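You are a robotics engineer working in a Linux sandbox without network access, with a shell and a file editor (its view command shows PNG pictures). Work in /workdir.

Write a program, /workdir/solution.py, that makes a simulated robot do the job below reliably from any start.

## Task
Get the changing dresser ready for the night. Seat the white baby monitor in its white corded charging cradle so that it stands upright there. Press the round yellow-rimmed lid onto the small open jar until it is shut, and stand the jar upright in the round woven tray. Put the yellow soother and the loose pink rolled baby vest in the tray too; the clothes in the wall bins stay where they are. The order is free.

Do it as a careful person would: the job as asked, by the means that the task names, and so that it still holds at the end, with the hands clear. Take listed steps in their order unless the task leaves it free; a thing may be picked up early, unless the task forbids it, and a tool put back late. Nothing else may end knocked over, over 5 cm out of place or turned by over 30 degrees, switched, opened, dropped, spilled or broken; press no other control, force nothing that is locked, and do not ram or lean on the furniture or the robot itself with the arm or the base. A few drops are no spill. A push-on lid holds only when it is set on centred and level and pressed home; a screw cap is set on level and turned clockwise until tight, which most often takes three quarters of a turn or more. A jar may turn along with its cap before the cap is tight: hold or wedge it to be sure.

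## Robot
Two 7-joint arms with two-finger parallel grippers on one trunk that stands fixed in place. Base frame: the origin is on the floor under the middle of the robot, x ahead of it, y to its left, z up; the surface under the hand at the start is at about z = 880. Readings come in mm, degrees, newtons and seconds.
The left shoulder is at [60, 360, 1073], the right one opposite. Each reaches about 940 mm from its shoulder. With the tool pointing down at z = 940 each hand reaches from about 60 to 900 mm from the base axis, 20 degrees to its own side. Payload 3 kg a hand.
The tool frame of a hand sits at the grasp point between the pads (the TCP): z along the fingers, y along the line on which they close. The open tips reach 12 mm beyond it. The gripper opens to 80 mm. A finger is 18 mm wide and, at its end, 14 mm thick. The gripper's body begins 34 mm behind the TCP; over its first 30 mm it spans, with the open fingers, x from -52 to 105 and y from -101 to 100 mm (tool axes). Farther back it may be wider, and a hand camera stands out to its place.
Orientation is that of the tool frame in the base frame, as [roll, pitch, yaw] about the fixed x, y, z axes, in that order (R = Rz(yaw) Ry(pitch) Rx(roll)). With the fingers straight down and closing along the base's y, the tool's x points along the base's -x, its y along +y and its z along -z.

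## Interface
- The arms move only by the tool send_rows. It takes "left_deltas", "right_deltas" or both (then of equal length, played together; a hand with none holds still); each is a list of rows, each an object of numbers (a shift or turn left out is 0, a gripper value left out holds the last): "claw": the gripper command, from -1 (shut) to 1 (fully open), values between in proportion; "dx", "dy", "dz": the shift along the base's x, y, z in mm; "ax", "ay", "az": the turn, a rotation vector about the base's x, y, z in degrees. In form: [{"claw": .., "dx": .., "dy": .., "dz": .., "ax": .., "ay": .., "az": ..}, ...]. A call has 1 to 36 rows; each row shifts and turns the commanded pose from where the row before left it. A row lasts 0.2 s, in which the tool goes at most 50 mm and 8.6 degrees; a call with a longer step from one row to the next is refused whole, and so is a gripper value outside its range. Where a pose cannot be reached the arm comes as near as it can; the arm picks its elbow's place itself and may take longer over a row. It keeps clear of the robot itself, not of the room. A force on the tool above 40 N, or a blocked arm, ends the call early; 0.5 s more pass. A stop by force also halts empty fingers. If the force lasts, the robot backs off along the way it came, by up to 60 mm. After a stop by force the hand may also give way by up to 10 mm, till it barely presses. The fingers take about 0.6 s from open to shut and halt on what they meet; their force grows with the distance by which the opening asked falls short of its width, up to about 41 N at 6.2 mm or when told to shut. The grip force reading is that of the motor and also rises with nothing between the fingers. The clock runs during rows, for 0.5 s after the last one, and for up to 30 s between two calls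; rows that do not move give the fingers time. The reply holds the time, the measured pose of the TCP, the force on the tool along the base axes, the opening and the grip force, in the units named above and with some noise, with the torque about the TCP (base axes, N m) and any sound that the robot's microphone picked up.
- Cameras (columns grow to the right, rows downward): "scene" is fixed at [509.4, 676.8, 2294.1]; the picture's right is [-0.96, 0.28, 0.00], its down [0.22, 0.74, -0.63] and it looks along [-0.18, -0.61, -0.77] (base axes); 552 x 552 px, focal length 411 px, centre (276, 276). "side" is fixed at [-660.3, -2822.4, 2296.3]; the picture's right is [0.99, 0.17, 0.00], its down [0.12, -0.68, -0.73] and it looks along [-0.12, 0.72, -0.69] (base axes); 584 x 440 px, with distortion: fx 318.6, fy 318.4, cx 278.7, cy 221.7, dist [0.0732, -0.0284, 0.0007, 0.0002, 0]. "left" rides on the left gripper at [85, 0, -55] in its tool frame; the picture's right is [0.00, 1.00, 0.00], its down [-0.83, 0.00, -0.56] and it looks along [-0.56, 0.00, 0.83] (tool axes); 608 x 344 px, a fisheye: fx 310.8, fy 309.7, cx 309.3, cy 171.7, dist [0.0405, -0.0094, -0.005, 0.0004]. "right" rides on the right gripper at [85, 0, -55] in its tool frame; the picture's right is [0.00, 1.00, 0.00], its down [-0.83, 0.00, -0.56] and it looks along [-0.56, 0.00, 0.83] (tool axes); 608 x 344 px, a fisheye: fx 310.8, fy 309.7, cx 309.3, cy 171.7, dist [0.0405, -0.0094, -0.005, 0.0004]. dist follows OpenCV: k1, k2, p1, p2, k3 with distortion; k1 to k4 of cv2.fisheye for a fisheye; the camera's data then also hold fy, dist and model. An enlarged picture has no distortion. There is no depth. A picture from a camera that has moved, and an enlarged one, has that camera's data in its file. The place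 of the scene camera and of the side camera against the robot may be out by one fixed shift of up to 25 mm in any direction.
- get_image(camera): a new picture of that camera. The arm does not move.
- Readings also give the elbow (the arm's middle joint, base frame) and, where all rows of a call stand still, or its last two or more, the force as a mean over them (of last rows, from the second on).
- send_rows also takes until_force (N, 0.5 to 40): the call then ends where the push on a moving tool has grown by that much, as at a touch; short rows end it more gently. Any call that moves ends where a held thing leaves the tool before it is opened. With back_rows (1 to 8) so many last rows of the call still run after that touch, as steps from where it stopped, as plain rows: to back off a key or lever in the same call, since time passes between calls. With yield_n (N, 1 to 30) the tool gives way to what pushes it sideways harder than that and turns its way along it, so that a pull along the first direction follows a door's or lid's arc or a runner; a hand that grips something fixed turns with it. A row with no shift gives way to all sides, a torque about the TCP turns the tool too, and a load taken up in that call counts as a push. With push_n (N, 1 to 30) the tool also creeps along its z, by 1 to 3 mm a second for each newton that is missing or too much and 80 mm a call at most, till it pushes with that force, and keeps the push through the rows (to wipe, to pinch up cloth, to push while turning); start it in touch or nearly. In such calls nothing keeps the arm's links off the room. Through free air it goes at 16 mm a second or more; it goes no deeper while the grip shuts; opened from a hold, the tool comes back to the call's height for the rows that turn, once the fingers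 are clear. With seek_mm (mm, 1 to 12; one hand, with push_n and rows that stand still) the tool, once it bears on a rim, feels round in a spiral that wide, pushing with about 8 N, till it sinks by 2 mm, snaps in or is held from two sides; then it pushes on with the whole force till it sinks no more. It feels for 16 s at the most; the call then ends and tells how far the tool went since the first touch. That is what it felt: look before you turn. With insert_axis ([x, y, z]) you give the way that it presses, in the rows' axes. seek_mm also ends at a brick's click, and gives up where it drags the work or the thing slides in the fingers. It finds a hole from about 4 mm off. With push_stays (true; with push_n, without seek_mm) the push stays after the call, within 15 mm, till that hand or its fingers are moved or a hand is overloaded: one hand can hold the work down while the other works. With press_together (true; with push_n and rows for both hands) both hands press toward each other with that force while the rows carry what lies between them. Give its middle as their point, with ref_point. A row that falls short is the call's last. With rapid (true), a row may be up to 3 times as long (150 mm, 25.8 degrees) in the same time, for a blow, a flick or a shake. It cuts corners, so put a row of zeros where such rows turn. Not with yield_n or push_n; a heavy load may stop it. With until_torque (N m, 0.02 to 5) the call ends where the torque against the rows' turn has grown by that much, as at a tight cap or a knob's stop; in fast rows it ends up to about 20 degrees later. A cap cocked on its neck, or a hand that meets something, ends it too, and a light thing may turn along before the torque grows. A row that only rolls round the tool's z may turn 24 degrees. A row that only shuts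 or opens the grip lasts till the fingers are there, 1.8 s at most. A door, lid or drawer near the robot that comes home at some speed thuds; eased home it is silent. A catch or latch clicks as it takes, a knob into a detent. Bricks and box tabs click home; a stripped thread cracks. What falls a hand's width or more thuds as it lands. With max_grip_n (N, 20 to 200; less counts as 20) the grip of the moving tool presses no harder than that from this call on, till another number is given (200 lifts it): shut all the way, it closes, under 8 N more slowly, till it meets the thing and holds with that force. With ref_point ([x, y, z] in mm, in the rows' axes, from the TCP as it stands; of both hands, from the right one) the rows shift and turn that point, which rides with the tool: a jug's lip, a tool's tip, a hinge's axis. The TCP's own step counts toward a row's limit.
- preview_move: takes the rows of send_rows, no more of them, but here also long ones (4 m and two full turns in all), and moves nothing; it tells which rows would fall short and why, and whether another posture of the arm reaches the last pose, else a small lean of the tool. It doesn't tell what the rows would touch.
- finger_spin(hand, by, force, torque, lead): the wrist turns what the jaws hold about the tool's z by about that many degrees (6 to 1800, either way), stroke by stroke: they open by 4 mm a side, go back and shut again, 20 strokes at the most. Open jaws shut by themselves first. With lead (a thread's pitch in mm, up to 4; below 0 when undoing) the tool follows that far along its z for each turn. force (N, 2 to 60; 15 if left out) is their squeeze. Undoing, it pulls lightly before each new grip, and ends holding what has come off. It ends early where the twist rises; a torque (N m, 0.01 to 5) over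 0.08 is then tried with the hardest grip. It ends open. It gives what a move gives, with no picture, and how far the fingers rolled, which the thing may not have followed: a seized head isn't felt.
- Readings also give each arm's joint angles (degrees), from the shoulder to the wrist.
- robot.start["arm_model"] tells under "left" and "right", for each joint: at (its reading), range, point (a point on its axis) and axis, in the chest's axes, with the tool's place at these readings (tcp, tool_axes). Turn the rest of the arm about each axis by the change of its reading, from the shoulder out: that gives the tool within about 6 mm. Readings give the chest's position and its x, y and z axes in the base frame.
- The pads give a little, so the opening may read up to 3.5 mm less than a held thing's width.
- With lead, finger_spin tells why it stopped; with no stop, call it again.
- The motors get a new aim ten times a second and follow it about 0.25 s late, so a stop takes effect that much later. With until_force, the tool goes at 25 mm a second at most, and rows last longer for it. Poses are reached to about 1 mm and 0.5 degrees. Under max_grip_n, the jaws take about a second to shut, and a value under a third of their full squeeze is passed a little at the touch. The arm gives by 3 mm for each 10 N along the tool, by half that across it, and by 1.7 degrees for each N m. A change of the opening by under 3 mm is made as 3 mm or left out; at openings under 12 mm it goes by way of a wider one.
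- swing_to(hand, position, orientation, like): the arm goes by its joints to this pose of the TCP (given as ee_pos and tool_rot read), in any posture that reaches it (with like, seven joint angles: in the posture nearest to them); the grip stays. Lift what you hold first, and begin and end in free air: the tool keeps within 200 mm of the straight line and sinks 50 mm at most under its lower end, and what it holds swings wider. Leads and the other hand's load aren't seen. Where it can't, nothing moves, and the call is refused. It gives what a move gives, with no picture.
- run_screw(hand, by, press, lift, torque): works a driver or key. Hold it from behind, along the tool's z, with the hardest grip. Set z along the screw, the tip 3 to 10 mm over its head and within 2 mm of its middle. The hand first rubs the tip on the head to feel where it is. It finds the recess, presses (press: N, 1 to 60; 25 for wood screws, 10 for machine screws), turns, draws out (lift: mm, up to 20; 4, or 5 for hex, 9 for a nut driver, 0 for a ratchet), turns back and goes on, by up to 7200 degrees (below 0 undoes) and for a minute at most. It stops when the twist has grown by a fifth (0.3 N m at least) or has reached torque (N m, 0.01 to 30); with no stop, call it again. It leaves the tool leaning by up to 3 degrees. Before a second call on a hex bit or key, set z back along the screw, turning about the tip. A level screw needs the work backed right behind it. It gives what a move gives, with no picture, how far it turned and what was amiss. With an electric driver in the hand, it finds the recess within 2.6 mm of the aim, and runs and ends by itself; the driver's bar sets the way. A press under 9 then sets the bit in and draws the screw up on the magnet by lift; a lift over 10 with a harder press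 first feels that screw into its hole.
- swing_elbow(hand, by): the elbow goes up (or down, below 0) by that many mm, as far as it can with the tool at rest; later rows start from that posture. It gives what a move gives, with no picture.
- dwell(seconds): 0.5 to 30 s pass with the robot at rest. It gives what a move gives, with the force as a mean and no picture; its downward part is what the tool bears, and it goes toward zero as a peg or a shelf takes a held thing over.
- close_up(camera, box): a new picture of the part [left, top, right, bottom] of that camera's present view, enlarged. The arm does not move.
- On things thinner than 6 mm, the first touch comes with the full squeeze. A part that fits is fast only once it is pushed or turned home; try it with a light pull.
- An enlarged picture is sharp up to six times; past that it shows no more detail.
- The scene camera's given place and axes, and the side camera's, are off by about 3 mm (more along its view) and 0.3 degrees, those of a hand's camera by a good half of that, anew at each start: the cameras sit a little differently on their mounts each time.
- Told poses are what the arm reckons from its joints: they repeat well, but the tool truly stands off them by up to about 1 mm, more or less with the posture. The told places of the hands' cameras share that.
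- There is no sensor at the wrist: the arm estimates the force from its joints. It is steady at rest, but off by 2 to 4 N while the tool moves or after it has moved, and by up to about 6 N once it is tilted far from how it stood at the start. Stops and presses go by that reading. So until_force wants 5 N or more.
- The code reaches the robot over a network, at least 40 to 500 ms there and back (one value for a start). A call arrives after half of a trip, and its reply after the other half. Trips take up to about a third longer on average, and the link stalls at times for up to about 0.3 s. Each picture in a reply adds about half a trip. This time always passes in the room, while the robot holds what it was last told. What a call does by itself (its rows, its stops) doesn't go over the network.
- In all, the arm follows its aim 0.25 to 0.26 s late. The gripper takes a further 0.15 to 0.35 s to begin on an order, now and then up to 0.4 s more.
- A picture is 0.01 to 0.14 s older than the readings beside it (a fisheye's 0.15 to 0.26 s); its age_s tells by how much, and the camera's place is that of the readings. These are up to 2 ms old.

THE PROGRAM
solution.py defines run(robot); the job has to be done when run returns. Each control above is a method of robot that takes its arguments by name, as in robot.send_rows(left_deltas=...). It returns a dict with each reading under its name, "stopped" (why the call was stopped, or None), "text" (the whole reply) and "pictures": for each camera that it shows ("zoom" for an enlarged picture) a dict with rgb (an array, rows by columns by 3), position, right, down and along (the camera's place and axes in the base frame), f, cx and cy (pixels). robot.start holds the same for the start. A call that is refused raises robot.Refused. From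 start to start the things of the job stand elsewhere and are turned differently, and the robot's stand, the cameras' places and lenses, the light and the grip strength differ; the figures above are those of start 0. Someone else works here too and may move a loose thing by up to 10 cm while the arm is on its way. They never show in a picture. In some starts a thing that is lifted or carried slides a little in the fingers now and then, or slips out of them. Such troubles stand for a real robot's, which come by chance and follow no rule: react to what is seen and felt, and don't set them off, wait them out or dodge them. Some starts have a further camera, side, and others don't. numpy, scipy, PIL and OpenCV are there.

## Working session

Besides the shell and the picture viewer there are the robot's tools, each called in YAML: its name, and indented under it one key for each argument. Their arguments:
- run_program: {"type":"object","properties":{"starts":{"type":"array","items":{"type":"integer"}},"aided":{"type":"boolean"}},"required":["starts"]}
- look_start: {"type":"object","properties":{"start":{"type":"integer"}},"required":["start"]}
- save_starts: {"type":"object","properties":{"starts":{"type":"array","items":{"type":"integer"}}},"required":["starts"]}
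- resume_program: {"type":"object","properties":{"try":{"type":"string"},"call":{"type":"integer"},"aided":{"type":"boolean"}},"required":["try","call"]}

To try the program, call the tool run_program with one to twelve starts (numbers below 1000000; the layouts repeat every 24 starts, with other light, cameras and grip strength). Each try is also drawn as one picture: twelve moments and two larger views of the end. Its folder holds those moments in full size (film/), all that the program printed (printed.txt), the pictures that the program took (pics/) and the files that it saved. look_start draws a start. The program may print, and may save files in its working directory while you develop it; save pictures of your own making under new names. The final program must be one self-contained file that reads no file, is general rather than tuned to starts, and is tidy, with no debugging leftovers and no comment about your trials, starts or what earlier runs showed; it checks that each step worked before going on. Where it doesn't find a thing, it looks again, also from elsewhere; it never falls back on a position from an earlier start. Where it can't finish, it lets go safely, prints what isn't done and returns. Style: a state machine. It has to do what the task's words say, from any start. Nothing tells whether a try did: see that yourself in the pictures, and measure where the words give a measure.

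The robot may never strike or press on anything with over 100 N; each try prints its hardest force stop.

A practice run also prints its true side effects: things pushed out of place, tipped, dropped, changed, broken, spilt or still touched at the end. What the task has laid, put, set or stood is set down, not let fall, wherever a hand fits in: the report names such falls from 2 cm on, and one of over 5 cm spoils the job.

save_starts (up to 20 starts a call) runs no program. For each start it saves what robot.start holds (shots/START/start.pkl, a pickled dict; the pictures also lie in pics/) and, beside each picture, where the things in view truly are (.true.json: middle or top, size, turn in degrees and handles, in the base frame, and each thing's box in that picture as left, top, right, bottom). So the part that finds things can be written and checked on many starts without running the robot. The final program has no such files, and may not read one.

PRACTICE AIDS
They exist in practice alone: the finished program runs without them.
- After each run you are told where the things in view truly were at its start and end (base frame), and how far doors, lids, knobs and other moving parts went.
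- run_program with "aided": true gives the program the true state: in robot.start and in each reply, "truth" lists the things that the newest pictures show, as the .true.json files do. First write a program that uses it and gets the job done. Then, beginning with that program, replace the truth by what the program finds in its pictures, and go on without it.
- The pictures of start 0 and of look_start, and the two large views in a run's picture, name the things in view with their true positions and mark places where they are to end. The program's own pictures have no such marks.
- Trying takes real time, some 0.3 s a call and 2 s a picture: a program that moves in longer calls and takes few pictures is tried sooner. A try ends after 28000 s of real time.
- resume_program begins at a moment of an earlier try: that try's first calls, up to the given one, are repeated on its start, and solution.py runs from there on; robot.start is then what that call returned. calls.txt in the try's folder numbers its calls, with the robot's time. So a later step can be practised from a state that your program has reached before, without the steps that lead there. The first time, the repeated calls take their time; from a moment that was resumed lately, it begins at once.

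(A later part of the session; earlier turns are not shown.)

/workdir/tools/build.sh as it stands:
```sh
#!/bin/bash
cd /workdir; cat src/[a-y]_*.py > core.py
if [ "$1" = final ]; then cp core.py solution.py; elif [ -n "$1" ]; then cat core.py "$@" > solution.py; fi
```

```bash
cd /workdir && cat src/e_scene.py src/f_hand.py
```

```text
# -------------------------------------------------------------------------- what stands where

SURE = 0.47     # least score of a sighting that counts


def distance_to(solid, points):
    """Signed distance from points, given in the solid's frame."""
    low, high = np.array(solid.low, float), np.array(solid.high, float)
    offset, half = points - (low + high) / 2, (high - low) / 2
    gaps = np.abs(offset) - half
    if solid.rounded:
        radial = np.hypot(offset[..., 0], offset[..., 1]) - half[0]
        gaps = np.stack([np.maximum(radial, -radial - solid.wall) if solid.wall else radial, gaps[..., 2]], axis=-1)
    return np.linalg.norm(np.maximum(gaps, 0), axis=-1) + np.minimum(gaps.max(axis=-1), 0)


class Scene:
    """The poses of the things, kept up to date from the pictures."""

    def __init__(self):
        self.names = ["cradle", "tray", "monitor", "jar", "lid", "soother", "vest"]
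        self.poses = {}
        self.lost = set(self.names)
        self.detail = {}
        self.seen_at = {}
        self.pictures = 0

    @property
    def room(self):
        return self.poses.get("cradle")

    def middle(self, name):
        return apply(self.poses[name], KINDS[name].middle)

    def local(self, name, point):
        return apply(inverse(self.poses[name]), point)

    def on_top(self, point, margin=0.0):
        if self.room is None:
            return 150 < point[0] < 1100 and -900 < point[1] < 600
        local = self.local("cradle", point)[:2]
        return bool(np.all(local > TOP_LOW + margin) and np.all(local < TOP_HIGH - margin))

    def floor_at(self, name, point):
        """The height of what would carry a thing at this place."""
        def near(other, radius):
            return other in self.poses and other != name and np.hypot(*self.local(other, point)[:2]) < radius

        if name == "lid" and near("jar", 32):
            return self.poses["jar"][2, 3] + 47
        if name != "cradle" and near("tray", TRAY_INNER):
            return TABLE + TRAY_FLOOR
        return TABLE + SEAT[2] * (name != "tray" and near("cradle", 50))

    def clearance(self, points, radii=0.0, without=()):
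        """Room to spare, over the last axis of points, from the furniture and the things."""
        placed = [(self.poses[name], KINDS[name].solids) for name in self.poses if name not in without]
        if self.room is not None:
            placed.append((self.room, FURNITURE))
        spare = np.full(points.shape[:-2], 100.0)
        for pose, solids in placed:
            local = apply(inverse(pose), points)
            low, high = local.reshape(-1, 3).min(axis=0), local.reshape(-1, 3).max(axis=0)
            for solid in solids:
                if np.all(low < np.add(solid.high, 130)) and np.all(high > np.subtract(solid.low, 130)):
                    spare = np.minimum(spare, (distance_to(solid, local) - radii).min(axis=-1) - solid.pad)
        return spare

    def observe(self, picture, covered, held=None):
        """Follow the things that should be in this picture and search it for those that are lost."""
        self.pictures += 1
        names = [name for name in self.names if name != held]
        for name in names:
            if name not in self.lost:
                self.track(picture, name, self.blind(picture, covered, name, held))
        for _ in range(2):
            found = [self.search(picture, name, self.blind(picture, covered, name, held))
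                     for name in names if name in self.lost]
            if not any(found):
                break

    def blind(self, picture, covered, name, held):
        """What hides a thing in this picture, and which backdrops are as pale as the pale things."""
        covered, murky = covered.copy(), np.zeros_like(covered)
        if self.room is not None:
            murky = 1 - self.top_mask(picture)
        far = np.linalg.norm(self.middle(name) - picture.position) if name not in self.lost else np.inf
        for other in set(self.poses) - self.lost - {name, held, "tray"}:
            kind = KINDS[other]
            mask = picture.mask_of([apply(self.poses[other], part.points) for part in kind.parts], grow=2)
            if np.linalg.norm(self.middle(other) - picture.position) < far:
                covered |= mask
            elif kind.parts[0].colour == "pale":
                murky |= mask
        return Blind(covered, murky | covered)

    def top_mask(self, picture):
        """The pixels that show the dresser's top, or something in front of it."""
        (x0, y0), (x1, y1) = TOP_LOW + 4, TOP_HIGH - 4
        corners = apply(self.room, [(x0, y0, 0), (x1, y0, 0), (x1, y1, 0), (x0, y1, 0)])
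        rim = np.vstack([np.linspace(a, b, 60) for a, b in zip(corners, np.roll(corners, -1, axis=0))])
        mask = np.zeros(picture.rgb.shape[:2], np.uint8)
        return cv2.fillPoly(mask, [np.clip(picture.project(rim), -5000, 5000).round().astype(np.int32)], 1)

    def track(self, picture, name, blind):
        kind, pose = KINDS[name], self.poses[name]
        expected = judge(picture, kind, pose, blind)
        if expected.seen < 0.2:
            return
        sighting = fit(picture, kind, pose, blind)
        if sighting.score > SURE and sighting.seen > 0.2:
            self.note(picture, name, sighting)
        elif name != "cradle" and (expected.seen > 0.6 or expected.fill < 0.3):
            self.lost.add(name)

    def search(self, picture, name, blind):
        """Try the thing on every patch of its colours, in every way that it can lie."""
        kind, guesses = KINDS[name], []
        floors = {TABLE, TABLE + TRAY_FLOOR, TABLE + SEAT[2]}
        if "jar" in self.poses:
            floors.add(self.floor_at(name, self.middle("jar")))
        for part in {part.colour: part for part in kind.parts[::-1] if part.colour in SEED_COLOURS}.values():
            centre = part.points.mean(axis=0)
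            for pixel in blobs(picture, part, (blind.murky if part.colour == "pale" else blind.covered) == 0):
                tries = []
                for rest, floor in itertools.product(kind.rests, floors):
                    for yaw in range(0, 360, rest.step):
                        pose = kind.resting(rest, 0, 0, yaw, floor)
                        point = picture.on_level(pixel, apply(pose, centre)[2])
                        if point is not None:
                            pose = shifted(pose, point - apply(pose, centre))
                            middle = apply(pose, kind.middle)
                            if self.on_top(middle, -10) and self.floor_at(name, middle) == floor:
                                tries.append(judge(picture, kind, pose, blind))
                guesses += sorted(tries, key=lambda s: s.score * s.seen, reverse=True)[:3]
        guesses = sorted(guesses, key=lambda s: s.score * s.seen, reverse=True)[:8]
        sightings = [fit(picture, kind, guess.pose, blind) for guess in guesses]
        sightings = [s for s in sightings if s.score > SURE and s.seen > 0.5]
        if sightings:
            self.note(picture, name, max(sightings, key=lambda s: s.score * np.sqrt(s.seen)))
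        return bool(sightings)

    def note(self, picture, name, sighting):
        """Take a sighting over, unless an earlier one with more detail says the same."""
        middle = apply(sighting.pose, KINDS[name].middle)
        detail = picture.pixels_per_mm(middle) * sighting.seen ** 2
        moved = name in self.lost or np.linalg.norm(middle - self.middle(name)) > 4 + 3 / max(detail, 0.1)
        if moved or detail > 0.6 * self.detail[name]:
            self.poses[name], self.detail[name] = sighting.pose, detail
        self.lost.discard(name)
        self.seen_at[name] = self.pictures

    def put(self, name, pose, down):
        """Expect a thing that is let go at this pose to settle on what is under it."""
        kind, axis = KINDS[name], pose[:3, :3] @ down
        middle = apply(pose, kind.middle)
        pose = turned(pose, np.degrees(np.cross(axis, -UP)), middle)
        self.poses[name] = shifted(pose, (self.floor_at(name, middle) - kind.lowest(pose)) * UP)
        self.detail[name] = 0.0
        self.lost.discard(name)

    def join(self):
        """From now on the jar and its lid are one thing."""
        self.names = [name for name in self.names if name not in ("jar", "lid")] + ["shut jar"]
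        self.poses["shut jar"], self.detail["shut jar"] = self.poses.pop("jar"), 0.0
        self.poses.pop("lid")
        self.lost -= {"jar", "lid"}


# ---------------------------------------------------------------------------------- the hands

OPEN = 80.0
# What a hand holds: its pose in the tool frame, its axis that is to point down, and its width.
Load = namedtuple("Load", "name pose down width")


class Setback(Exception):
    """A step didn't go as it should."""


class Hand:
    """One arm with its gripper and camera."""

    def __init__(self, robot, side):
        self.robot, self.side, self.reading = robot, side, robot.start
        chest = frame(robot.start["chest position"])
        chest[:3, :3] = np.array(robot.start["chest axes"]).T
        self.arm = Arm(robot.start["arm_model"][side], chest)
        self.outward = 1 if side == "left" else -1
        self.yaw = 0.0
        self.wood = WOOD
        self.camera_error = None
        self.load = None
        self.parked = False

    def read(self, name):
        return np.array(self.reading[f"{self.side}_{name}"], float)

    @property
    def pose(self):
        return frame(self.read("ee_pos"), *self.read("tool_rot")[::-1])

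    @property
    def stance(self):
        return stance_of(self.pose, self.yaw)

    @property
    def joints(self):
        return self.read("joint angles")

    @property
    def opening(self):
        return float(self.read("gripper_width"))

    def send(self, rows, **options):
        self.reading = self.robot.send_rows(**{f"{self.side}_deltas": rows}, **options)
        return self.reading["stopped"]

    def rows(self, stances, step, turn):
        """The rows that lead through the stances, with a halt at each, and the yaw after each row."""
        pose, rows = self.pose, []
        for leg in sampled([self.stance] + list(stances), step, turn):
            for stance in np.vstack([leg, leg[-1]]):
                goal = tool_pose(stance)
                spin = Rotation.from_matrix(goal[:3, :3] @ pose[:3, :3].T).as_rotvec(degrees=True)
                change = np.r_[goal[:3, 3] - pose[:3, 3], spin].round(3).tolist()
                rows.append((dict(zip(("dx", "dy", "dz", "ax", "ay", "az"), change)), stance[3]))
                pose = goal
        return rows + rows[-1:]

    def can_follow(self, stances):
        rows = [row for row, _ in self.rows(stances, 150, 30)]
        return "fall short" not in self.robot.preview_move(**{f"{self.side}_deltas": rows[:36]})["text"]

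    def move(self, *stances, step=45.0, touch=None, opening=None):
        """Go straight through the stances.  True if all the way, False after a touch of `touch` N."""
        self.parked = False
        rows = self.rows(stances, step, 7.5 if self.load is None else 6.0)
        if opening is not None:
            rows[0][0]["claw"] = 2 * opening / OPEN - 1
        for first in range(0, len(rows), 36):
            batch, yaws = zip(*rows[first:first + 36])
            stopped = self.send(list(batch), **({"until_force": touch} if touch else {}))
            self.yaw = min(yaws, key=lambda yaw: abs(wrapped(yaw - heading(self.pose))))
            if self.load and not self.holds():
                raise Setback(f"the {self.load.name} slipped from the fingers")
            if stopped and touch:
                return False
            if stopped:
                raise Setback(stopped)
        return True

    def settle(self, stance, within):
        """Make up for what the last move left over."""
        for _ in range(3):
            if np.linalg.norm((self.stance - stance)[:3]) < within:
                return
            self.move(stance)
        if np.linalg.norm((self.stance - stance)[:3]) > 4:
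            raise Setback("the hand doesn't get where it should")

    def ease(self):
        """Bring the elbow back up, in free air, so that the shoulder doesn't wind up from move to move."""
        try:
            if abs(self.joints[2]) > 90:
                self.reading = self.robot.swing_to(hand=self.side, position=self.read("ee_pos").tolist(),
                                                   orientation=self.read("tool_rot").tolist(),
                                                   like=self.arm.rest.tolist())
            if 20 < abs(self.joints[2]) <= 90:
                self.reading = self.robot.swing_elbow(hand=self.side, by=200)
        except self.robot.Refused:
            pass

    def holds(self):
        return self.opening > 0.5 * self.load.width and self.read("finger_force") > 4

    def shut(self, force):
        self.send([{"claw": -1}], max_grip_n=force)
        for _ in range(5):
            before = self.opening
            self.send([{"claw": -1}] * 2)
            if abs(self.opening - before) < 0.5:
                break

    def open(self, opening):
        self.load = None
        for _ in range(3):
            self.send([{"claw": 2 * opening / OPEN - 1}] * 2)
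            if abs(self.opening - opening) < 3.5:
                break

    def picture(self, data=None):
        """A picture from where the camera truly sits, and the mask of the fingers in it."""
        data = data or self.robot.get_image(camera=self.side)["pictures"][self.side]
        picture = Picture(data, self.wood)
        if self.camera_error is None and self.opening > OPEN - 2:
            self.calibrate(picture)
        if self.camera_error is not None:
            picture.position = picture.position - self.pose[:3, :3] @ self.camera_error
        fingers = [apply(self.pose, block(np.minimum(a, b), np.maximum(a, b))) for a, b in finger_boxes(self.opening)]
        return picture, picture.mask_of(fingers, grow=2)

    def calibrate(self, picture):
        """The finger pads seem shifted by as much as the camera sits off its told place."""
        clear = np.zeros(picture.rgb.shape[:2], np.uint8)
        sighting = fit(picture, pads(self.opening), self.pose, Blind(clear, clear), 10 * np.eye(3, 6),
                       (6, 5, 4, 3, 2, 1.5, 1, 1))
        if sighting.score > 0.55:
            self.camera_error = (inverse(self.pose) @ sighting.pose)[:3, 3]
```

```bash
cd /workdir && cat src/g_plan.py
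```

```text
# --------------------------------------------------------------------------------- planning

HOVER = 70.0        # from here the open hand goes in to grip
LIFT = 25.0         # a thing is lifted by this much, and lowered from as high
# Where a thing is to go: spots under it, their costs, its yaws there (None for any), what carries it.
Goal = namedtuple("Goal", "spots costs headings support", defaults=(None, None))
Option = namedtuple("Option", "cost stance joints")
Move = namedtuple("Move", "cost name hand grip pick place goal")


def opening_for(width):
    return min(OPEN, width + 34)


def balls_for(opening, load=None):
    balls = hand_balls(opening)
    if load is None:
        return balls
    points = apply(load.pose, KINDS[load.name].skin)
    return np.vstack([balls, np.c_[points, np.zeros(len(points))]])


def load_of(name, pose, stance, width):
    """What a hand at this stance holds once it has gripped the thing at this pose."""
    down = -UP if KINDS[name].upright else -pose[2, :3]
    return Load(name, inverse(tool_pose(stance)) @ pose, down, width)


class Planner:
    """Finds grips, places and ways that the arms reach and that keep clear of everything."""

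    def __init__(self, scene, hands):
        self.scene, self.hands = scene, hands

    def hand_spare(self, stances, balls, without, floor):
        """Room to spare around the hand at each stance; the fingertips may come close to the floor."""
        points = apply(tool_pose(stances), balls[:, :3])
        body = (points[..., 2] - balls[:, 3])[..., (balls[:, 2] < -30) & (balls[:, 3] + np.abs(balls[:, 0]) > 15)]
        spare = np.minimum(self.scene.clearance(points, balls[:, 3], without), 2 * (body.min(axis=-1) - floor - 5))
        return np.where(points[..., 2].min(axis=-1) > floor - 1, spare, -1.0)

    def arm_spare(self, hand, joints, without):
        return self.scene.clearance(*hand.arm.balls(joints), without)

    def best(self, hand, start, stances, costs, balls, without, floor, bound=np.inf):
        """The cheapest of the stances that can be gone into, from above and along the fingers, or None."""
        away = stances[:, :3] - hand.arm.points[0]
        twist = wrapped(stances[:, 3] - np.degrees(np.arctan2(away[:, 1], away[:, 0])))
        costs = (costs + 0.8 * (twist / 180) ** 2 + 0.3 * np.abs(stances[:, 3] - start.stance[3]) / 180
                 + 0.3 * np.abs(stances[:, 4]) / 45 + np.linalg.norm(away, axis=1) / 1000
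                 + ramp(hand.outward * stances[:, 1], 0, -300))
        wrists = backed(stances, 207)[:, :3] - hand.arm.points[0]
        order = [i for i in np.argsort(costs) if np.linalg.norm(wrists[i]) < 800 and abs(stances[i, 4]) < 60]
        best = None
        for first in range(0, len(order), 40):
            batch = np.array([i for i in order[first:first + 40] if costs[i] < bound])
            if not len(batch):
                break
            ends = stances[batch]
            column = np.stack([ends, raised(ends, LIFT), backed(ends, HOVER / 2), backed(ends, HOVER)], axis=1)
            spare = self.hand_spare(column, balls, without, floor).min(axis=1)
            batch, ends, spare = batch[spare > 0], ends[spare > 0], spare[spare > 0]
            if not len(batch):
                continue
            above, reached = hand.arm.follow(start.joints, start.stance, backed(ends, HOVER))
            joints, arrived = hand.arm.follow(above, backed(ends, HOVER), ends, steps=2)
            spare = np.min([spare, self.arm_spare(hand, above, without), self.arm_spare(hand, joints, without)], axis=0)
            total = costs[batch] + hand.arm.strain(joints) + 3 * ramp(spare, 22, 0) ** 2
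            total[~(reached & arrived & (spare > 0))] = np.inf
            if total.min() < bound:
                bound = total.min()
                best = Option(bound, ends[total.argmin()], joints[total.argmin()])
        return best

    def beside(self, name):
        """The things that a grip on this one needn't keep clear of: itself and what carries it."""
        floor = KINDS[name].lowest(self.scene.poses[name])
        return (name, "jar") if name == "lid" and floor > TABLE + 40 else (name,)

    def picks(self, name):
        """The best stance for each hand, grip and tilt."""
        pose, found = self.scene.poses[name], []
        floor = KINDS[name].lowest(pose)
        for hand, grip in itertools.product(self.hands, KINDS[name].grips):
            balls = balls_for(opening_for(grip.width))
            for tilt in grip.tilts:
                tools = pose @ tool_pose([(*grip.point, yaw, tilt) for yaw in grip.yaws])
                level = [tool for tool in tools if abs(tool[2, 1]) < 0.05]
                stances = np.array([stance_of(tool, near) for tool in level for near in (-180, 180)]).reshape(-1, 5)
                stances = stances[np.abs(stances[:, 3]) < 235]
                pick = self.best(hand, hand, stances, grip.cost, balls, self.beside(name), floor)
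                if pick:
                    found.append((hand, grip, pick))
        return sorted(found, key=lambda entry: entry[2].cost)

    def stances_at(self, load, spots, yaws):
        """Stances, by spot and yaw of the hand, that bring the load to rest on these spots."""
        kind, down = KINDS[load.name], load.pose[:3, :3] @ load.down
        tools = tool_pose([(0, 0, 0, yaw, np.degrees(np.arctan2(down[0], down[2]))) for yaw in yaws])
        stances = np.array([stance_of(tool, yaw) for tool, yaw in zip(tools, yaws)])
        stances[:, :2] = -apply(tools @ load.pose, kind.middle)[:, :2]
        stances[:, 2] = -kind.lowest(tools[0] @ load.pose)
        return stances + (np.asarray(spots) @ np.eye(3, 5))[:, None]

    def place(self, hand, start, load, goal, bound=np.inf):
        if goal.headings is None:
            yaws = start.stance[3] + np.arange(-360, 361, 20)
            turn_costs = np.zeros(len(yaws))
        else:
            own = heading(tool_pose(self.stances_at(load, [(0, 0, 0)], [0])[0, 0]) @ load.pose)
            yaws = np.add.outer(wrapped(np.array(list(goal.headings)) - own), (-360, 0, 360)).ravel()
            turn_costs = np.repeat(list(goal.headings.values()), 3)
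        keep = np.abs(yaws) < 235
        stances = self.stances_at(load, goal.spots, yaws[keep]).reshape(-1, 5)
        costs = np.add.outer(goal.costs, turn_costs[keep]).ravel()
        balls = balls_for(opening_for(load.width), load)
        return self.best(hand, start, stances, costs, balls, (load.name, goal.support), goal.spots[0][2], bound)

    def move(self, name, goal, picks=None):
        """The cheapest way to bring a thing to its goal in one grip, or None."""
        best = None
        for hand, grip, pick in self.picks(name) if picks is None else picks:
            load = load_of(name, self.scene.poses[name], pick.stance, grip.width)
            place = self.place(hand, pick, load, goal, best.cost - pick.cost if best else np.inf)
            if place:
                best = Move(pick.cost + place.cost, name, hand, grip, pick.stance, place.stance, goal)
        return best

    def after(self, move):
        """A planner for the scene as it will be after a move."""
        scene = copy.copy(self.scene)
        pose = tool_pose(move.place) @ inverse(tool_pose(move.pick)) @ scene.poses[move.name]
        scene.poses = {**scene.poses, move.name: pose}
        return Planner(scene, self.hands)

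    def route(self, hand, end, without=()):
        """Stances that lead to `end` clear of everything: low with a load, high with an empty hand."""
        start, load, room = hand.stance, hand.load, self.scene.room
        if room is None:
            return [end]
        without = (*without, load.name) if load else without
        balls = balls_for(hand.opening if load else OPEN, load)
        hang = start[2] - apply(hand.pose, balls[:, :3])[:, 2].min()
        far = np.linalg.norm((end - start)[:2]) > 60 or abs(end[3] - start[3]) > 30
        heights = (0, 55, 80, 110, 150, 190, 230) if load else (0, 60, 120, 190, 240, 300)[3 * far:]
        across = np.r_[np.cross(UP, (end - start)[:3] + 1e-3), 0, 0]
        across /= np.linalg.norm(across)

        def drawn_out(stance):
            depth = max(self.scene.local("cradle", stance[:3])[0] + 270, 0)
            return stance - depth * np.r_[room[:3, 0], 0, 0]

        ways = []
        for height in heights:
            a, b = (raised(stance, max(TABLE + height + hang - stance[2], 0)) for stance in (start, end))
            ways += [[a, b], [b], [a], [a, drawn_out(a), drawn_out(b), b], [drawn_out(start), drawn_out(b), b],
                     [a, np.r_[a[:3], b[3:]], b], [a, np.r_[b[:3], a[3:]], b]]
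            ways += [[a, (a + b) / 2 + aside * across, b] for aside in (-160, -80, 80, 160)]
        rated = {}
        for way in ways:
            way = [start] + [b for a, b in zip([start] + way, way) if np.abs(b - a).max() > 1 < np.abs(b - end).max()]
            stances = np.vstack([start] + sampled(way + [end], 15, 5))
            height = stances[:, 2].mean() - hang - TABLE
            if load is None or all(self.scene.on_top(stance[:3], 10) for stance in way[1:]):
                cost = 15 * len(stances) + 25 * len(way) + (6 * height if load else 0)
                rated[np.round(way).tobytes()] = cost, way + [end], stances
        need = min(12, *self.hand_spare(np.array([start, end]), balls, without, TABLE - 3)) - 1
        usable = []
        for cost, way, stances in sorted(rated.values(), key=lambda entry: entry[0]):
            if usable and cost > min(entry[0] for entry in usable):
                break
            lack = need - self.hand_spare(stances, balls, without, TABLE - 3).min()
            if lack < max(need, 0) + 3:
                usable.append((cost + 150 * max(lack, 0) + self.arm_penalty(hand, way, without), way[1:]))
        for cost, way in sorted(usable, key=lambda entry: entry[0])[:5]:
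            if np.isfinite(cost) and hand.can_follow(way):
                return way
        raise Setback("there is no clear way")

    def arm_penalty(self, hand, way, without):
        """Infinite if the arm would touch something on this way, high if it would come off badly."""
        joints, penalty = hand.joints, 0.0
        least = min(self.arm_spare(hand, joints[None], without)[0], 0) - 4
        for start, leg in zip(way, sampled(way, 30, 10)):
            postures, reached = hand.arm.follow(joints, start, leg)
            if self.arm_spare(hand, postures, without).min() < least:
                return np.inf
            joints, penalty = postures[-1], penalty + 2000 * (not reached.all())
        return penalty + 600 * (abs(joints[2]) > max(MOST_TWIST, abs(hand.joints[2]) + 20))
```

```bash
cd /workdir && cat src/h_job.py
```

```text
# ---------------------------------------------------------------------------- the state machine

class State(Enum):
    SURVEY = auto()
    CHOOSE = auto()
    APPROACH = auto()
    GRASP = auto()
    CARRY = auto()
    SET_DOWN = auto()
    PRESS = auto()
    RELEASE = auto()
    RECOVER = auto()
    FINISH = auto()
    DONE = auto()


# Where the hands look from, as (hand, stance in the cradle's frame); the first two see it all as a rule.
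VIEWS = [(0, (-370, -30, 340, 0, -8)), (1, (-370, -430, 340, 0, -8)),
         (1, (-240, -380, 290, 0, -12)), (1, (-290, -560, 280, -40, -10)), (1, (-290, -260, 280, 60, -10)),
         (0, (-240, -90, 290, 0, -12)), (0, (-290, 40, 280, -70, -10)), (0, (-400, -160, 240, 20, 0))]
PARKING = np.array([250.0, 470.0, 1230.0, 0.0, 0.0])
MOST_TRIES = 7
PRESS_FORCE = 32.0
TO_DO = {"monitor": "the monitor isn't seated in its cradle", "lid": "the lid isn't on the jar",
         "vest": "the vest isn't in the tray", "soother": "the soother isn't in the tray",
         "shut jar": "the shut jar isn't standing in the tray"}


class Job:
    """Each state is a method that does its step, checks it and names the next state."""

    def __init__(self, robot):
        self.robot = robot
        self.hands = [Hand(robot, side) for side in HANDS]
        self.scene = Scene()
        self.planner = Planner(self.scene, self.hands)
        self.hand = self.hands[0]
        self.move = None
        self.place = None
        self.tries = Counter()
        self.checked = False

    def run(self):
        for hand in self.hands:
            self.look(hand, self.robot.start["pictures"].get(hand.side))
        state = State.SURVEY
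        while state is not State.DONE:
            try:
                state = getattr(self, state.name.lower())()
            except (Setback, self.robot.Refused) as setback:
                print(f"{state.name}: {setback}")
                self.tries["setbacks"] += 1
                state = State.RECOVER if self.tries["setbacks"] < 5 * MOST_TRIES else State.FINISH

    # What all states share

    def look(self, hand, data=None):
        """Take a picture and bring the scene, and the pose of what the hand holds, up to date."""
        picture, covered = hand.picture(data)
        name = hand.load.name if hand.load else None
        if name:
            kind, pose, (x, y, z) = KINDS[name], hand.pose @ hand.load.pose, hand.pose[:3, :3].T
            freedoms = np.array([[*6 * x, 0, 0, 0], [*y, 0, 0, 0], [*6 * z, 0, 0, 0], [0, 0, 0, *5 * y]])
            self.scene.poses[name] = pose
            sighting = fit(picture, kind, pose, self.scene.blind(picture, covered, name, None), freedoms)
            if sighting.score > SURE and sighting.seen > 0.15:
                pose = self.scene.poses[name] = sighting.pose
                hand.load = hand.load._replace(pose=inverse(hand.pose) @ pose)
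            covered |= picture.mask_of([apply(pose, part.points) for part in kind.parts], grow=4)
        self.scene.observe(picture, covered, name)
        hand.wood = picture.wood

    def just_seen(self, name):
        return self.scene.seen_at.get(name) == self.scene.pictures

    def travel(self, hand, stance, opening=None):
        hand.move(*self.planner.route(hand, stance), step=30 if hand.load else 45, opening=opening)
        hand.settle(stance, 3)

    def park(self, hand):
        if not hand.parked:
            self.travel(hand, PARKING * (1, hand.outward, 1, 1, 1), OPEN)
            hand.parked = True

    def use(self, hand):
        for other in self.hands:
            if other is not hand:
                self.park(other)
        self.hand = hand

    def view(self, index, local):
        hand, stance = self.hands[index], np.array(local, float)
        if self.scene.room is None:
            stance[:3] = min(stance[0] + 720, 400), stance[1] + 200, stance[2] + TABLE
        else:
            stance[:3] = apply(self.scene.room, stance[:3])
            stance[3] += heading(self.scene.room)
        self.use(hand)
        self.travel(hand, stance, OPEN)
        self.look(hand)
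        if local[0] < -350:
            hand.ease()

    def is_done(self, name):
        scene = self.scene
        if name == "lid":
            return "shut jar" in scene.names
        base = "cradle" if name == "monitor" else "tray"
        if name not in scene.names or {name, base} & scene.lost:
            return False
        if KINDS[name].upright and scene.poses[name][2, 2] < 0.99:
            return False
        x, y, _ = scene.local(base, scene.middle(name))
        return abs(x - SEAT[0]) < 18 and abs(y) < 18 if name == "monitor" else np.hypot(x, y) < TRAY_INNER - 22

    def pending(self):
        """What is still to do, in order: the monitor first, unless it would then be in the way."""
        names = [name for name in TO_DO if not self.is_done(name)]
        loose = set(self.scene.names) - self.scene.lost - {"cradle", "tray", "monitor"}
        if self.scene.room is not None and any(np.hypot(*self.scene.local("cradle", self.scene.middle(name))[:2]) < 200
                                               for name in loose):
            names.sort(key=lambda name: name == "monitor")
        return names

    def goal_of(self, name, scene, turns=(0,)):
        if name == "monitor":
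            return Goal([apply(scene.room, SEAT)], [0], {heading(scene.room) + turn: 0 for turn in turns}, "cradle")
        if name == "lid":
            return Goal([scene.poses["jar"][:3, 3] + LID_HOME * UP], [0], None, "jar")
        spots = np.vstack([lathe([(radius, TRAY_FLOOR)], sides=sides) for radius, sides in ((0, 1), (40, 8), (75, 14))])
        return Goal(spots + scene.poses["tray"][:3, 3], np.zeros(len(spots)))

    def free_spots(self, name, most_turn=180):
        """Goals on the open top of the dresser, those that both hands reach well first."""
        spots = apply(self.scene.room, list(itertools.product(range(-350, -130, 50), range(-420, 41, 55), [0])))
        crowding = ramp(self.scene.clearance(spots[:, None] + 20 * UP, without=(name,)), 100, 40)
        costs = np.linalg.norm(spots[:, :2] - (500, 0), axis=1) / 250 + 2 * crowding
        turns = {heading(self.scene.room) + turn: abs(turn) / 60 for turn in range(-most_turn, most_turn + 1, 15)}
        return [Goal([spots[i]], [0], turns if name == "monitor" else None) for i in np.argsort(costs)
                if self.scene.floor_at(name, spots[i]) == TABLE and crowding[i] < 1]

    def staged(self, mover, name):
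        """A move that puts `mover` somewhere from where the job on `name` can be done."""
        picks = self.planner.picks(mover)
        moves = filter(None, (self.planner.move(mover, goal, picks) for goal in self.free_spots(mover, 90)))
        for move in sorted(itertools.islice(moves, 6), key=lambda move: move.cost):
            later = self.planner.after(move)
            if later.move(name, self.goal_of(name, later.scene)):
                return move
        return None

    # The states

    def survey(self):
        """Look over the dresser, from further places too while something is missing."""
        first = self.hands.index(self.hand)
        views = sorted(VIEWS[:2], key=lambda view: view[0] != first) + VIEWS[2:]
        for index, local in views:
            try:
                self.view(index, local)
            except Setback as setback:
                print(f"SURVEY: {setback}")
                continue
            if not self.scene.lost:
                break
        return State.CHOOSE

    def choose(self):
        """Pick the next move: straight to a goal if there is one, else by way of a free spot."""
        if not self.pending():
            return State.FINISH
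        needs = {"monitor": set(), "lid": {"jar"}}
        names = [name for name in self.pending() if name in self.scene.names and self.tries[name] < MOST_TRIES
                 and not (needs.get(name, {"tray"}) | {name, "cradle"}) & self.scene.lost]
        direct = (self.planner.move(name, self.goal_of(name, self.scene)) for name in names)
        staged = (self.staged(mover, name) for name in names for mover in (["jar", "lid"] if name == "lid" else [name]))
        turned_round = (self.planner.move(name, self.goal_of(name, self.scene, (180,)))
                        for name in names if name == "monitor")
        self.move = next(filter(None, itertools.chain(direct, staged, turned_round)), None)
        if self.move is None:
            self.tries["surveys"] += 1
            return State.SURVEY if self.tries["surveys"] < 3 else State.FINISH
        self.tries[self.move.name] += 1
        return State.APPROACH

    def approach(self):
        """Go in to the thing in short steps, and follow it as each picture shows it."""
        name, hand, stance = self.move.name, self.move.hand, self.move.pick
        relative = inverse(self.scene.poses[name]) @ tool_pose(stance)
        self.use(hand)
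        self.travel(hand, backed(stance, HOVER), opening_for(self.move.grip.width))
        for distance in (HOVER / 2, 0, None):
            self.look(hand)
            if not self.just_seen(name):
                self.scene.lost.add(name)
                raise Setback(f"the {name} isn't where it was")
            before, stance = stance, stance_of(self.scene.poses[name] @ relative, stance[3])
            if np.abs(stance - before).max() > 12:
                raise Setback(f"the {name} has moved")
            if distance is not None and not hand.move(backed(stance, distance), step=5, touch=8):
                raise Setback(f"the fingers met something on the way to the {name}")
        hand.settle(stance, 2)
        return State.GRASP

    def grasp(self):
        """Grip, lift a little, and see how the thing sits in the fingers."""
        name, hand, width = self.move.name, self.hand, self.move.grip.width
        pose = self.scene.poses[name]
        hand.shut(KINDS[name].squeeze)
        if not width - 3 * KINDS[name].rough ** 2 < hand.opening < width + 5:
            raise Setback(f"the fingers closed to {hand.opening:.0f} mm on the {name}")
        load = load_of(name, pose, hand.stance, width)
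        centring = self.move.grip.point @ load.pose[1, :3] + load.pose[1, 3]
        hand.load = load._replace(pose=shifted(load.pose, (0, -centring, 0)))
        hand.move(raised(hand.stance, LIFT), step=10)
        self.look(hand)
        return State.CARRY

    def carry(self):
        """Bring the load over its place, with a look shortly before and one on arrival."""
        hand, goal = self.hand, self.move.goal
        for _ in range(8):
            if goal.support or goal.spots[0][2] > TABLE:
                turns = [0] if goal.headings is None else np.array(list(goal.headings)) - heading(self.scene.room)
                goal = self.goal_of(hand.load.name, self.scene, turns)
            place = self.planner.place(hand, hand, hand.load, goal)
            if place is None or goal.support in self.scene.lost:
                raise Setback(f"the {hand.load.name} can't be brought to its place")
            self.place, above = place.stance, raised(place.stance, LIFT)
            if np.abs(above - hand.stance).max() < 6:
                return State.PRESS if goal.support == "jar" else State.SET_DOWN
            way = self.planner.route(hand, above)
            stances = np.vstack(sampled([hand.stance] + way, 10, 4))
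            remaining = np.linalg.norm(stances[:, :2] - above[:2], axis=1)
            if remaining[0] > 130:
                halt = np.flatnonzero(remaining > 80)[-1]
                ends = np.cumsum([len(leg) for leg in sampled([hand.stance] + way, 10, 4)]) - 1
                way = [stances[end] for end in ends if end < halt] + [stances[halt]]
            hand.move(*way, step=30)
            self.look(hand)
        raise Setback(f"the {hand.load.name} doesn't come to rest over its place")

    def set_down(self):
        """Lower the load till it touches."""
        hand = self.hand
        hand.move(raised(self.place, 12), step=8)
        for force in (6, 9):
            arrived = hand.move(raised(self.place, -8), step=2.5, touch=force)
            if arrived or hand.stance[2] < self.place[2] + 7:
                return State.RELEASE
        raise Setback(f"the {hand.load.name} met something above its place")

    def press(self):
        """Centre the lid over the jar, set it on and press it home."""
        hand = self.hand
        for _ in range(3):
            hand.move(raised(self.place, 16))
            hand.settle(raised(self.place, 16), 0.8)
            self.look(hand)
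            spot = self.goal_of("lid", self.scene).spots
            self.place = self.planner.stances_at(hand.load, spot, [hand.stance[3]])[0, 0]
            hand.move(raised(self.place, 9))
            hand.settle(raised(self.place, 9), 0.8)
            hand.move(raised(self.place, -6), step=1.5, touch=8)
            if hand.stance[2] < self.place[2] + 4.5:
                hand.move(raised(hand.stance, -16), step=1.5, touch=PRESS_FORCE)
                if "snap" in hand.reading["text"]:
                    self.scene.join()
                    return State.RELEASE
            hand.move(raised(hand.stance, 12), step=5)
        raise Setback("the lid doesn't go home")

    def release(self):
        """Let go, draw back and see where the thing stands."""
        hand, load = self.hand, self.hand.load
        if load.name in self.scene.names:
            self.scene.put(load.name, hand.pose @ load.pose, load.down)
        hand.open(opening_for(load.width))
        hand.move(backed(hand.stance, HOVER), step=15)
        self.look(hand)
        return State.SURVEY

    def recover(self):
        """Put down what is still held, or draw the open hand back and look."""
        hand = self.hand
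        if hand.load and hand.holds():
            self.tries["put backs"] += 1
            for goal in self.free_spots(hand.load.name):
                if self.planner.place(hand, hand, hand.load, goal):
                    self.move = self.move._replace(goal=goal)
                    return State.CARRY
        if hand.load:
            self.scene.lost.add(hand.load.name)
        hand.open(max(hand.opening, opening_for(self.move.grip.width)) if self.move else OPEN)
        if hand.stance[2] < TABLE + 150:
            hand.move(backed(hand.stance, HOVER / 2), step=10)
        return State.SURVEY

    def finish(self):
        for hand in self.hands:
            try:
                self.park(hand)
            except (Setback, self.robot.Refused) as setback:
                print(f"FINISH: {setback}")
        for name in self.pending():
            print("Not done:", TO_DO[name])
        return State.DONE


def run(robot):
    Job(robot).run()
```

```bash
cd /workdir && tools/build.sh tools/dev.py && python -c "import solution"
```

```text
(no output)
```

run_program:
  starts: [2]
  aided: true

```text
start 2: the program ran to its end; ended at 229 s after 157 calls; force stops 0; side effects: none; picture: runs/005_start2/film.png
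truly, at the start (base frame, mm): baby monitor middle [454.0, 183.0, 951.0], turned -137.0 degrees; monitor cradle seat top [703.0, 94.0, 908.0], turned -96.0 degrees; shaver charger middle [-1889.0, -2192.0, 875.0], turned 84.0 degrees; clay mask jar middle [567.0, 52.0, 905.0], turned 76.0 degrees; seagrass tray middle [641.0, -276.0, 904.0], turned 69.0 degrees; soother middle [360.0, -124.0, 895.0], turned -177.0 degrees; rolled baby vest middle [329.0, -323.0, 902.0], turned -175.0 degrees; monitor cradle middle [703.0, 94.0, 910.0], turned -96.0 degrees; lid middle [356.0, 70.0, 885.0], turned -6.0 degrees; monitor cradle plug middle [830.0, 171.0, 1000.0], turned -96.0 degrees; week rack thursday bin middle [697.0, -398.0, 1194.0], turned to -0.0 degrees (shut 0.0, open 48.0); monitor cradle cord middle [791.0, 151.0, 904.0]; week rack friday bin middle [684.0, -529.0, 1194.0], turned to -0.0 degrees (shut 0.0, open 48.0); teddy bear middle [734.0, 81.0, 1503.0], turned -96.0 degrees; tissue box middle [693.0, -317.0, 1464.0], turned -96.0 degrees
truly, at the end (base frame, mm): baby monitor middle [710.0, 89.0, 979.0], turned -99.0 degrees; monitor cradle seat top [703.0, 94.0, 908.0], turned -96.0 degrees; shaver charger middle [-1889.0, -2192.0, 875.0], turned 84.0 degrees; clay mask jar middle [640.0, -319.0, 911.0], turned 24.0 degrees; seagrass tray middle [641.0, -276.0, 904.0], turned 69.0 degrees; soother middle [572.0, -313.0, 901.0], turned -115.0 degrees; rolled baby vest middle [570.0, -241.0, 908.0], turned -116.0 degrees; rolled used nappy middle [300.0, -689.0, 905.0], turned 24.0 degrees; rolled used nappy middle [390.0, -698.0, 905.0], turned -6.0 degrees; week rack friday bin middle [684.0, -529.0, 1194.0], turned to -0.0 degrees (shut 0.0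, open 48.0)
truly, parts that move: week rack thursday bin turns from 0 (shut) to 48 (open) degrees: -0 at the start, -0 to -0 on the way, -0 at the end; week rack friday bin turns from 0 (shut) to 48 (open) degrees: -0 at the start, -0 to -0 on the way, -0 at the end; changing dresser nappy drawer slides from 0 (shut) to 340 (open) mm: 0 at the start, 0 to 0 on the way, 0 at the end; week rack saturday bin turns from 0 (shut) to 48 (open) degrees: -0 at the start, -0 to -0 on the way, -0 at the end; week rack wednesday bin turns from 0 (shut) to 48 (open) degrees: -0 at the start, -0 to -0 on the way, -0 at the end; week rack tuesday bin turns from 0 (shut) to 48 (open) degrees: -0 at the start, -0 to -0 on the way, -0 at the end
.9 30.0 15.1] w79.9 g0.1 F[0 -0 0] J[9 23 32 116 -27 32 28] 
  #134 look r | shut j s0.69v1.0 e[-1.1 -0.6]
  #135 t198 send_rows r n9 uf8 [565.9 55.3 910.5 30.0 15.1] w79.9 g0.0 F[-1 -1 -0] J[11 28 29 114 -31 29 31] 
  #136 look r | shut j s0.75v0.8 e[1.4 1.0]
  #137 t200 send_rows r n3 uf- [567.9 56.2 909.7 30.0 15.1] w79.9 g0.2 F[0 -1 -0] J[11 28 29 114 -31 30 31] 
GRASP
  #138 t202 send_rows r n1 uf- [568.5 56.0 909.4 30.0 14.7] w63.0 g26.4 F[-0 -1 0] J[11 28 29 113 -30 30 30] 
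  #139 t203 send_rows r n2 uf- [568.5 56.1 909.4 30.0 14.7] w63.0 g26.3 F[-0 -0 0] J[11 28 29 113 -30 30 30] 
  #140 t205 send_rows r n5 uf- [568.6 56.3 934.6 30.0 14.8] w63.0 g26.1 F[-1 -1 -2] J[10 26 30 113 -28 32 29] 
  #141 look r | *shut j s0.89v0.6 e[-0.2 0.2 0.1]T1 in[11.4 -0.0 28.8]
CARRY
  #143 t211 send_rows r n15 uf- [625.5 -232.2 967.5 -0.5 17.4] w63.0 g26.3 F[-0 -1 -2] J[-8 8 21 132 -16 25 26] 
  #144 look r | tray s0.92v0.3 e[-0.7 -1.9] | soothe s0.88v0.9 e[0.5 -1.1] | vest s0.95v0.6 e[-3.1 0.6] | *shut j s0.93v0.6 e[0.5 -0.3 -0.9]T3 in[11.1 -0.2 29.7]
  #146 t215 send_rows r n8 uf- [641.3 -317.7 942.6 -20.3 18.7] w63.0 g26.8 F[-0 -0 -3] J[-13 11 17 131 -27 24 47] 
  #147 look r | tray s0.51v0.2 e[-0.7 -1.9] | soothe s0.88v0.5 e[0.5 -1.1] | vest s0.92v0.2 e[-3.1 0.6] | *shut j s0.92v0.6 e[0.6 -0.7 -0.6]T4 in[10.8 -0.2 29.6]
SET_DOWN
  #148 t217 send_rows r n4 uf- [640.7 -317.3 929.5 -20.8 18.7] w63.0 g26.5 F[-0 -0 -2] J[-12 13 16 131 -30 22 49] 
  #149 t220 send_rows r n11 uf6 [641.2 -318.8 917.4 -20.3 19.1] w63.0 g26.6 F[-1 0 -0] J[-12 14 15 131 -32 20 51] stopped in row 9 (right hand): TOUCH
RELEASE
  #150 t221 send_rows r n2 uf- [641.2 -318.8 917.3 -20.2 19.1] w79.9 g0.1 F[-1 -0 0] J[-12 14 15 131 -32 20 51] 
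  #151 t223 send_rows r n7 uf- [619.5 -310.3 983.3 -20.3 19.2] w79.9 g0.1 F[-0 -0 -0] J[-13 3 18 134 -21 27 43] 
  #152 look r | tray s0.64v0.4 e[-3.1 -0.5] | soothe s0.85v0.7 e[0.5 -1.1] | vest s0.93v0.3 e[-3.1 0.6] | shut j s0.72v1.0 e[0.4 -0.2]
SURVEY
  #154 t227 send_rows r n11 uf- [288.9 -296.8 1216.4 -6.2 -8.1] w79.9 g0.0 F[1 0 2] J[0 -53 7 139 8 102 12] 
  #155 look r | cradle s0.85v0.4 | tray s0.82v0.8 e[-0.7 -1.6] | soothe s0.75v1.0 e[0.5 -1.1] | vest s0.71v1.0 e[-3.1 0.6] | shut j s0.60v1.0 e[0.4 -0.2]
CHOOSE
FINISH
  #157 t229 send_rows r n6 uf- [249.4 -470.3 1230.0 -0.4 -0.0] w79.9 g0.0 F[0 1 0] J[-3 -64 -13 142 -12 101 -11] 
camera errors ['[2.0 0.8 -1.6]', '[0.4 1.1 -0.7]'] tries {'lid': 1, 'vest': 1, 'soother': 1, 'monitor': 1, 'shut jar': 1}
```

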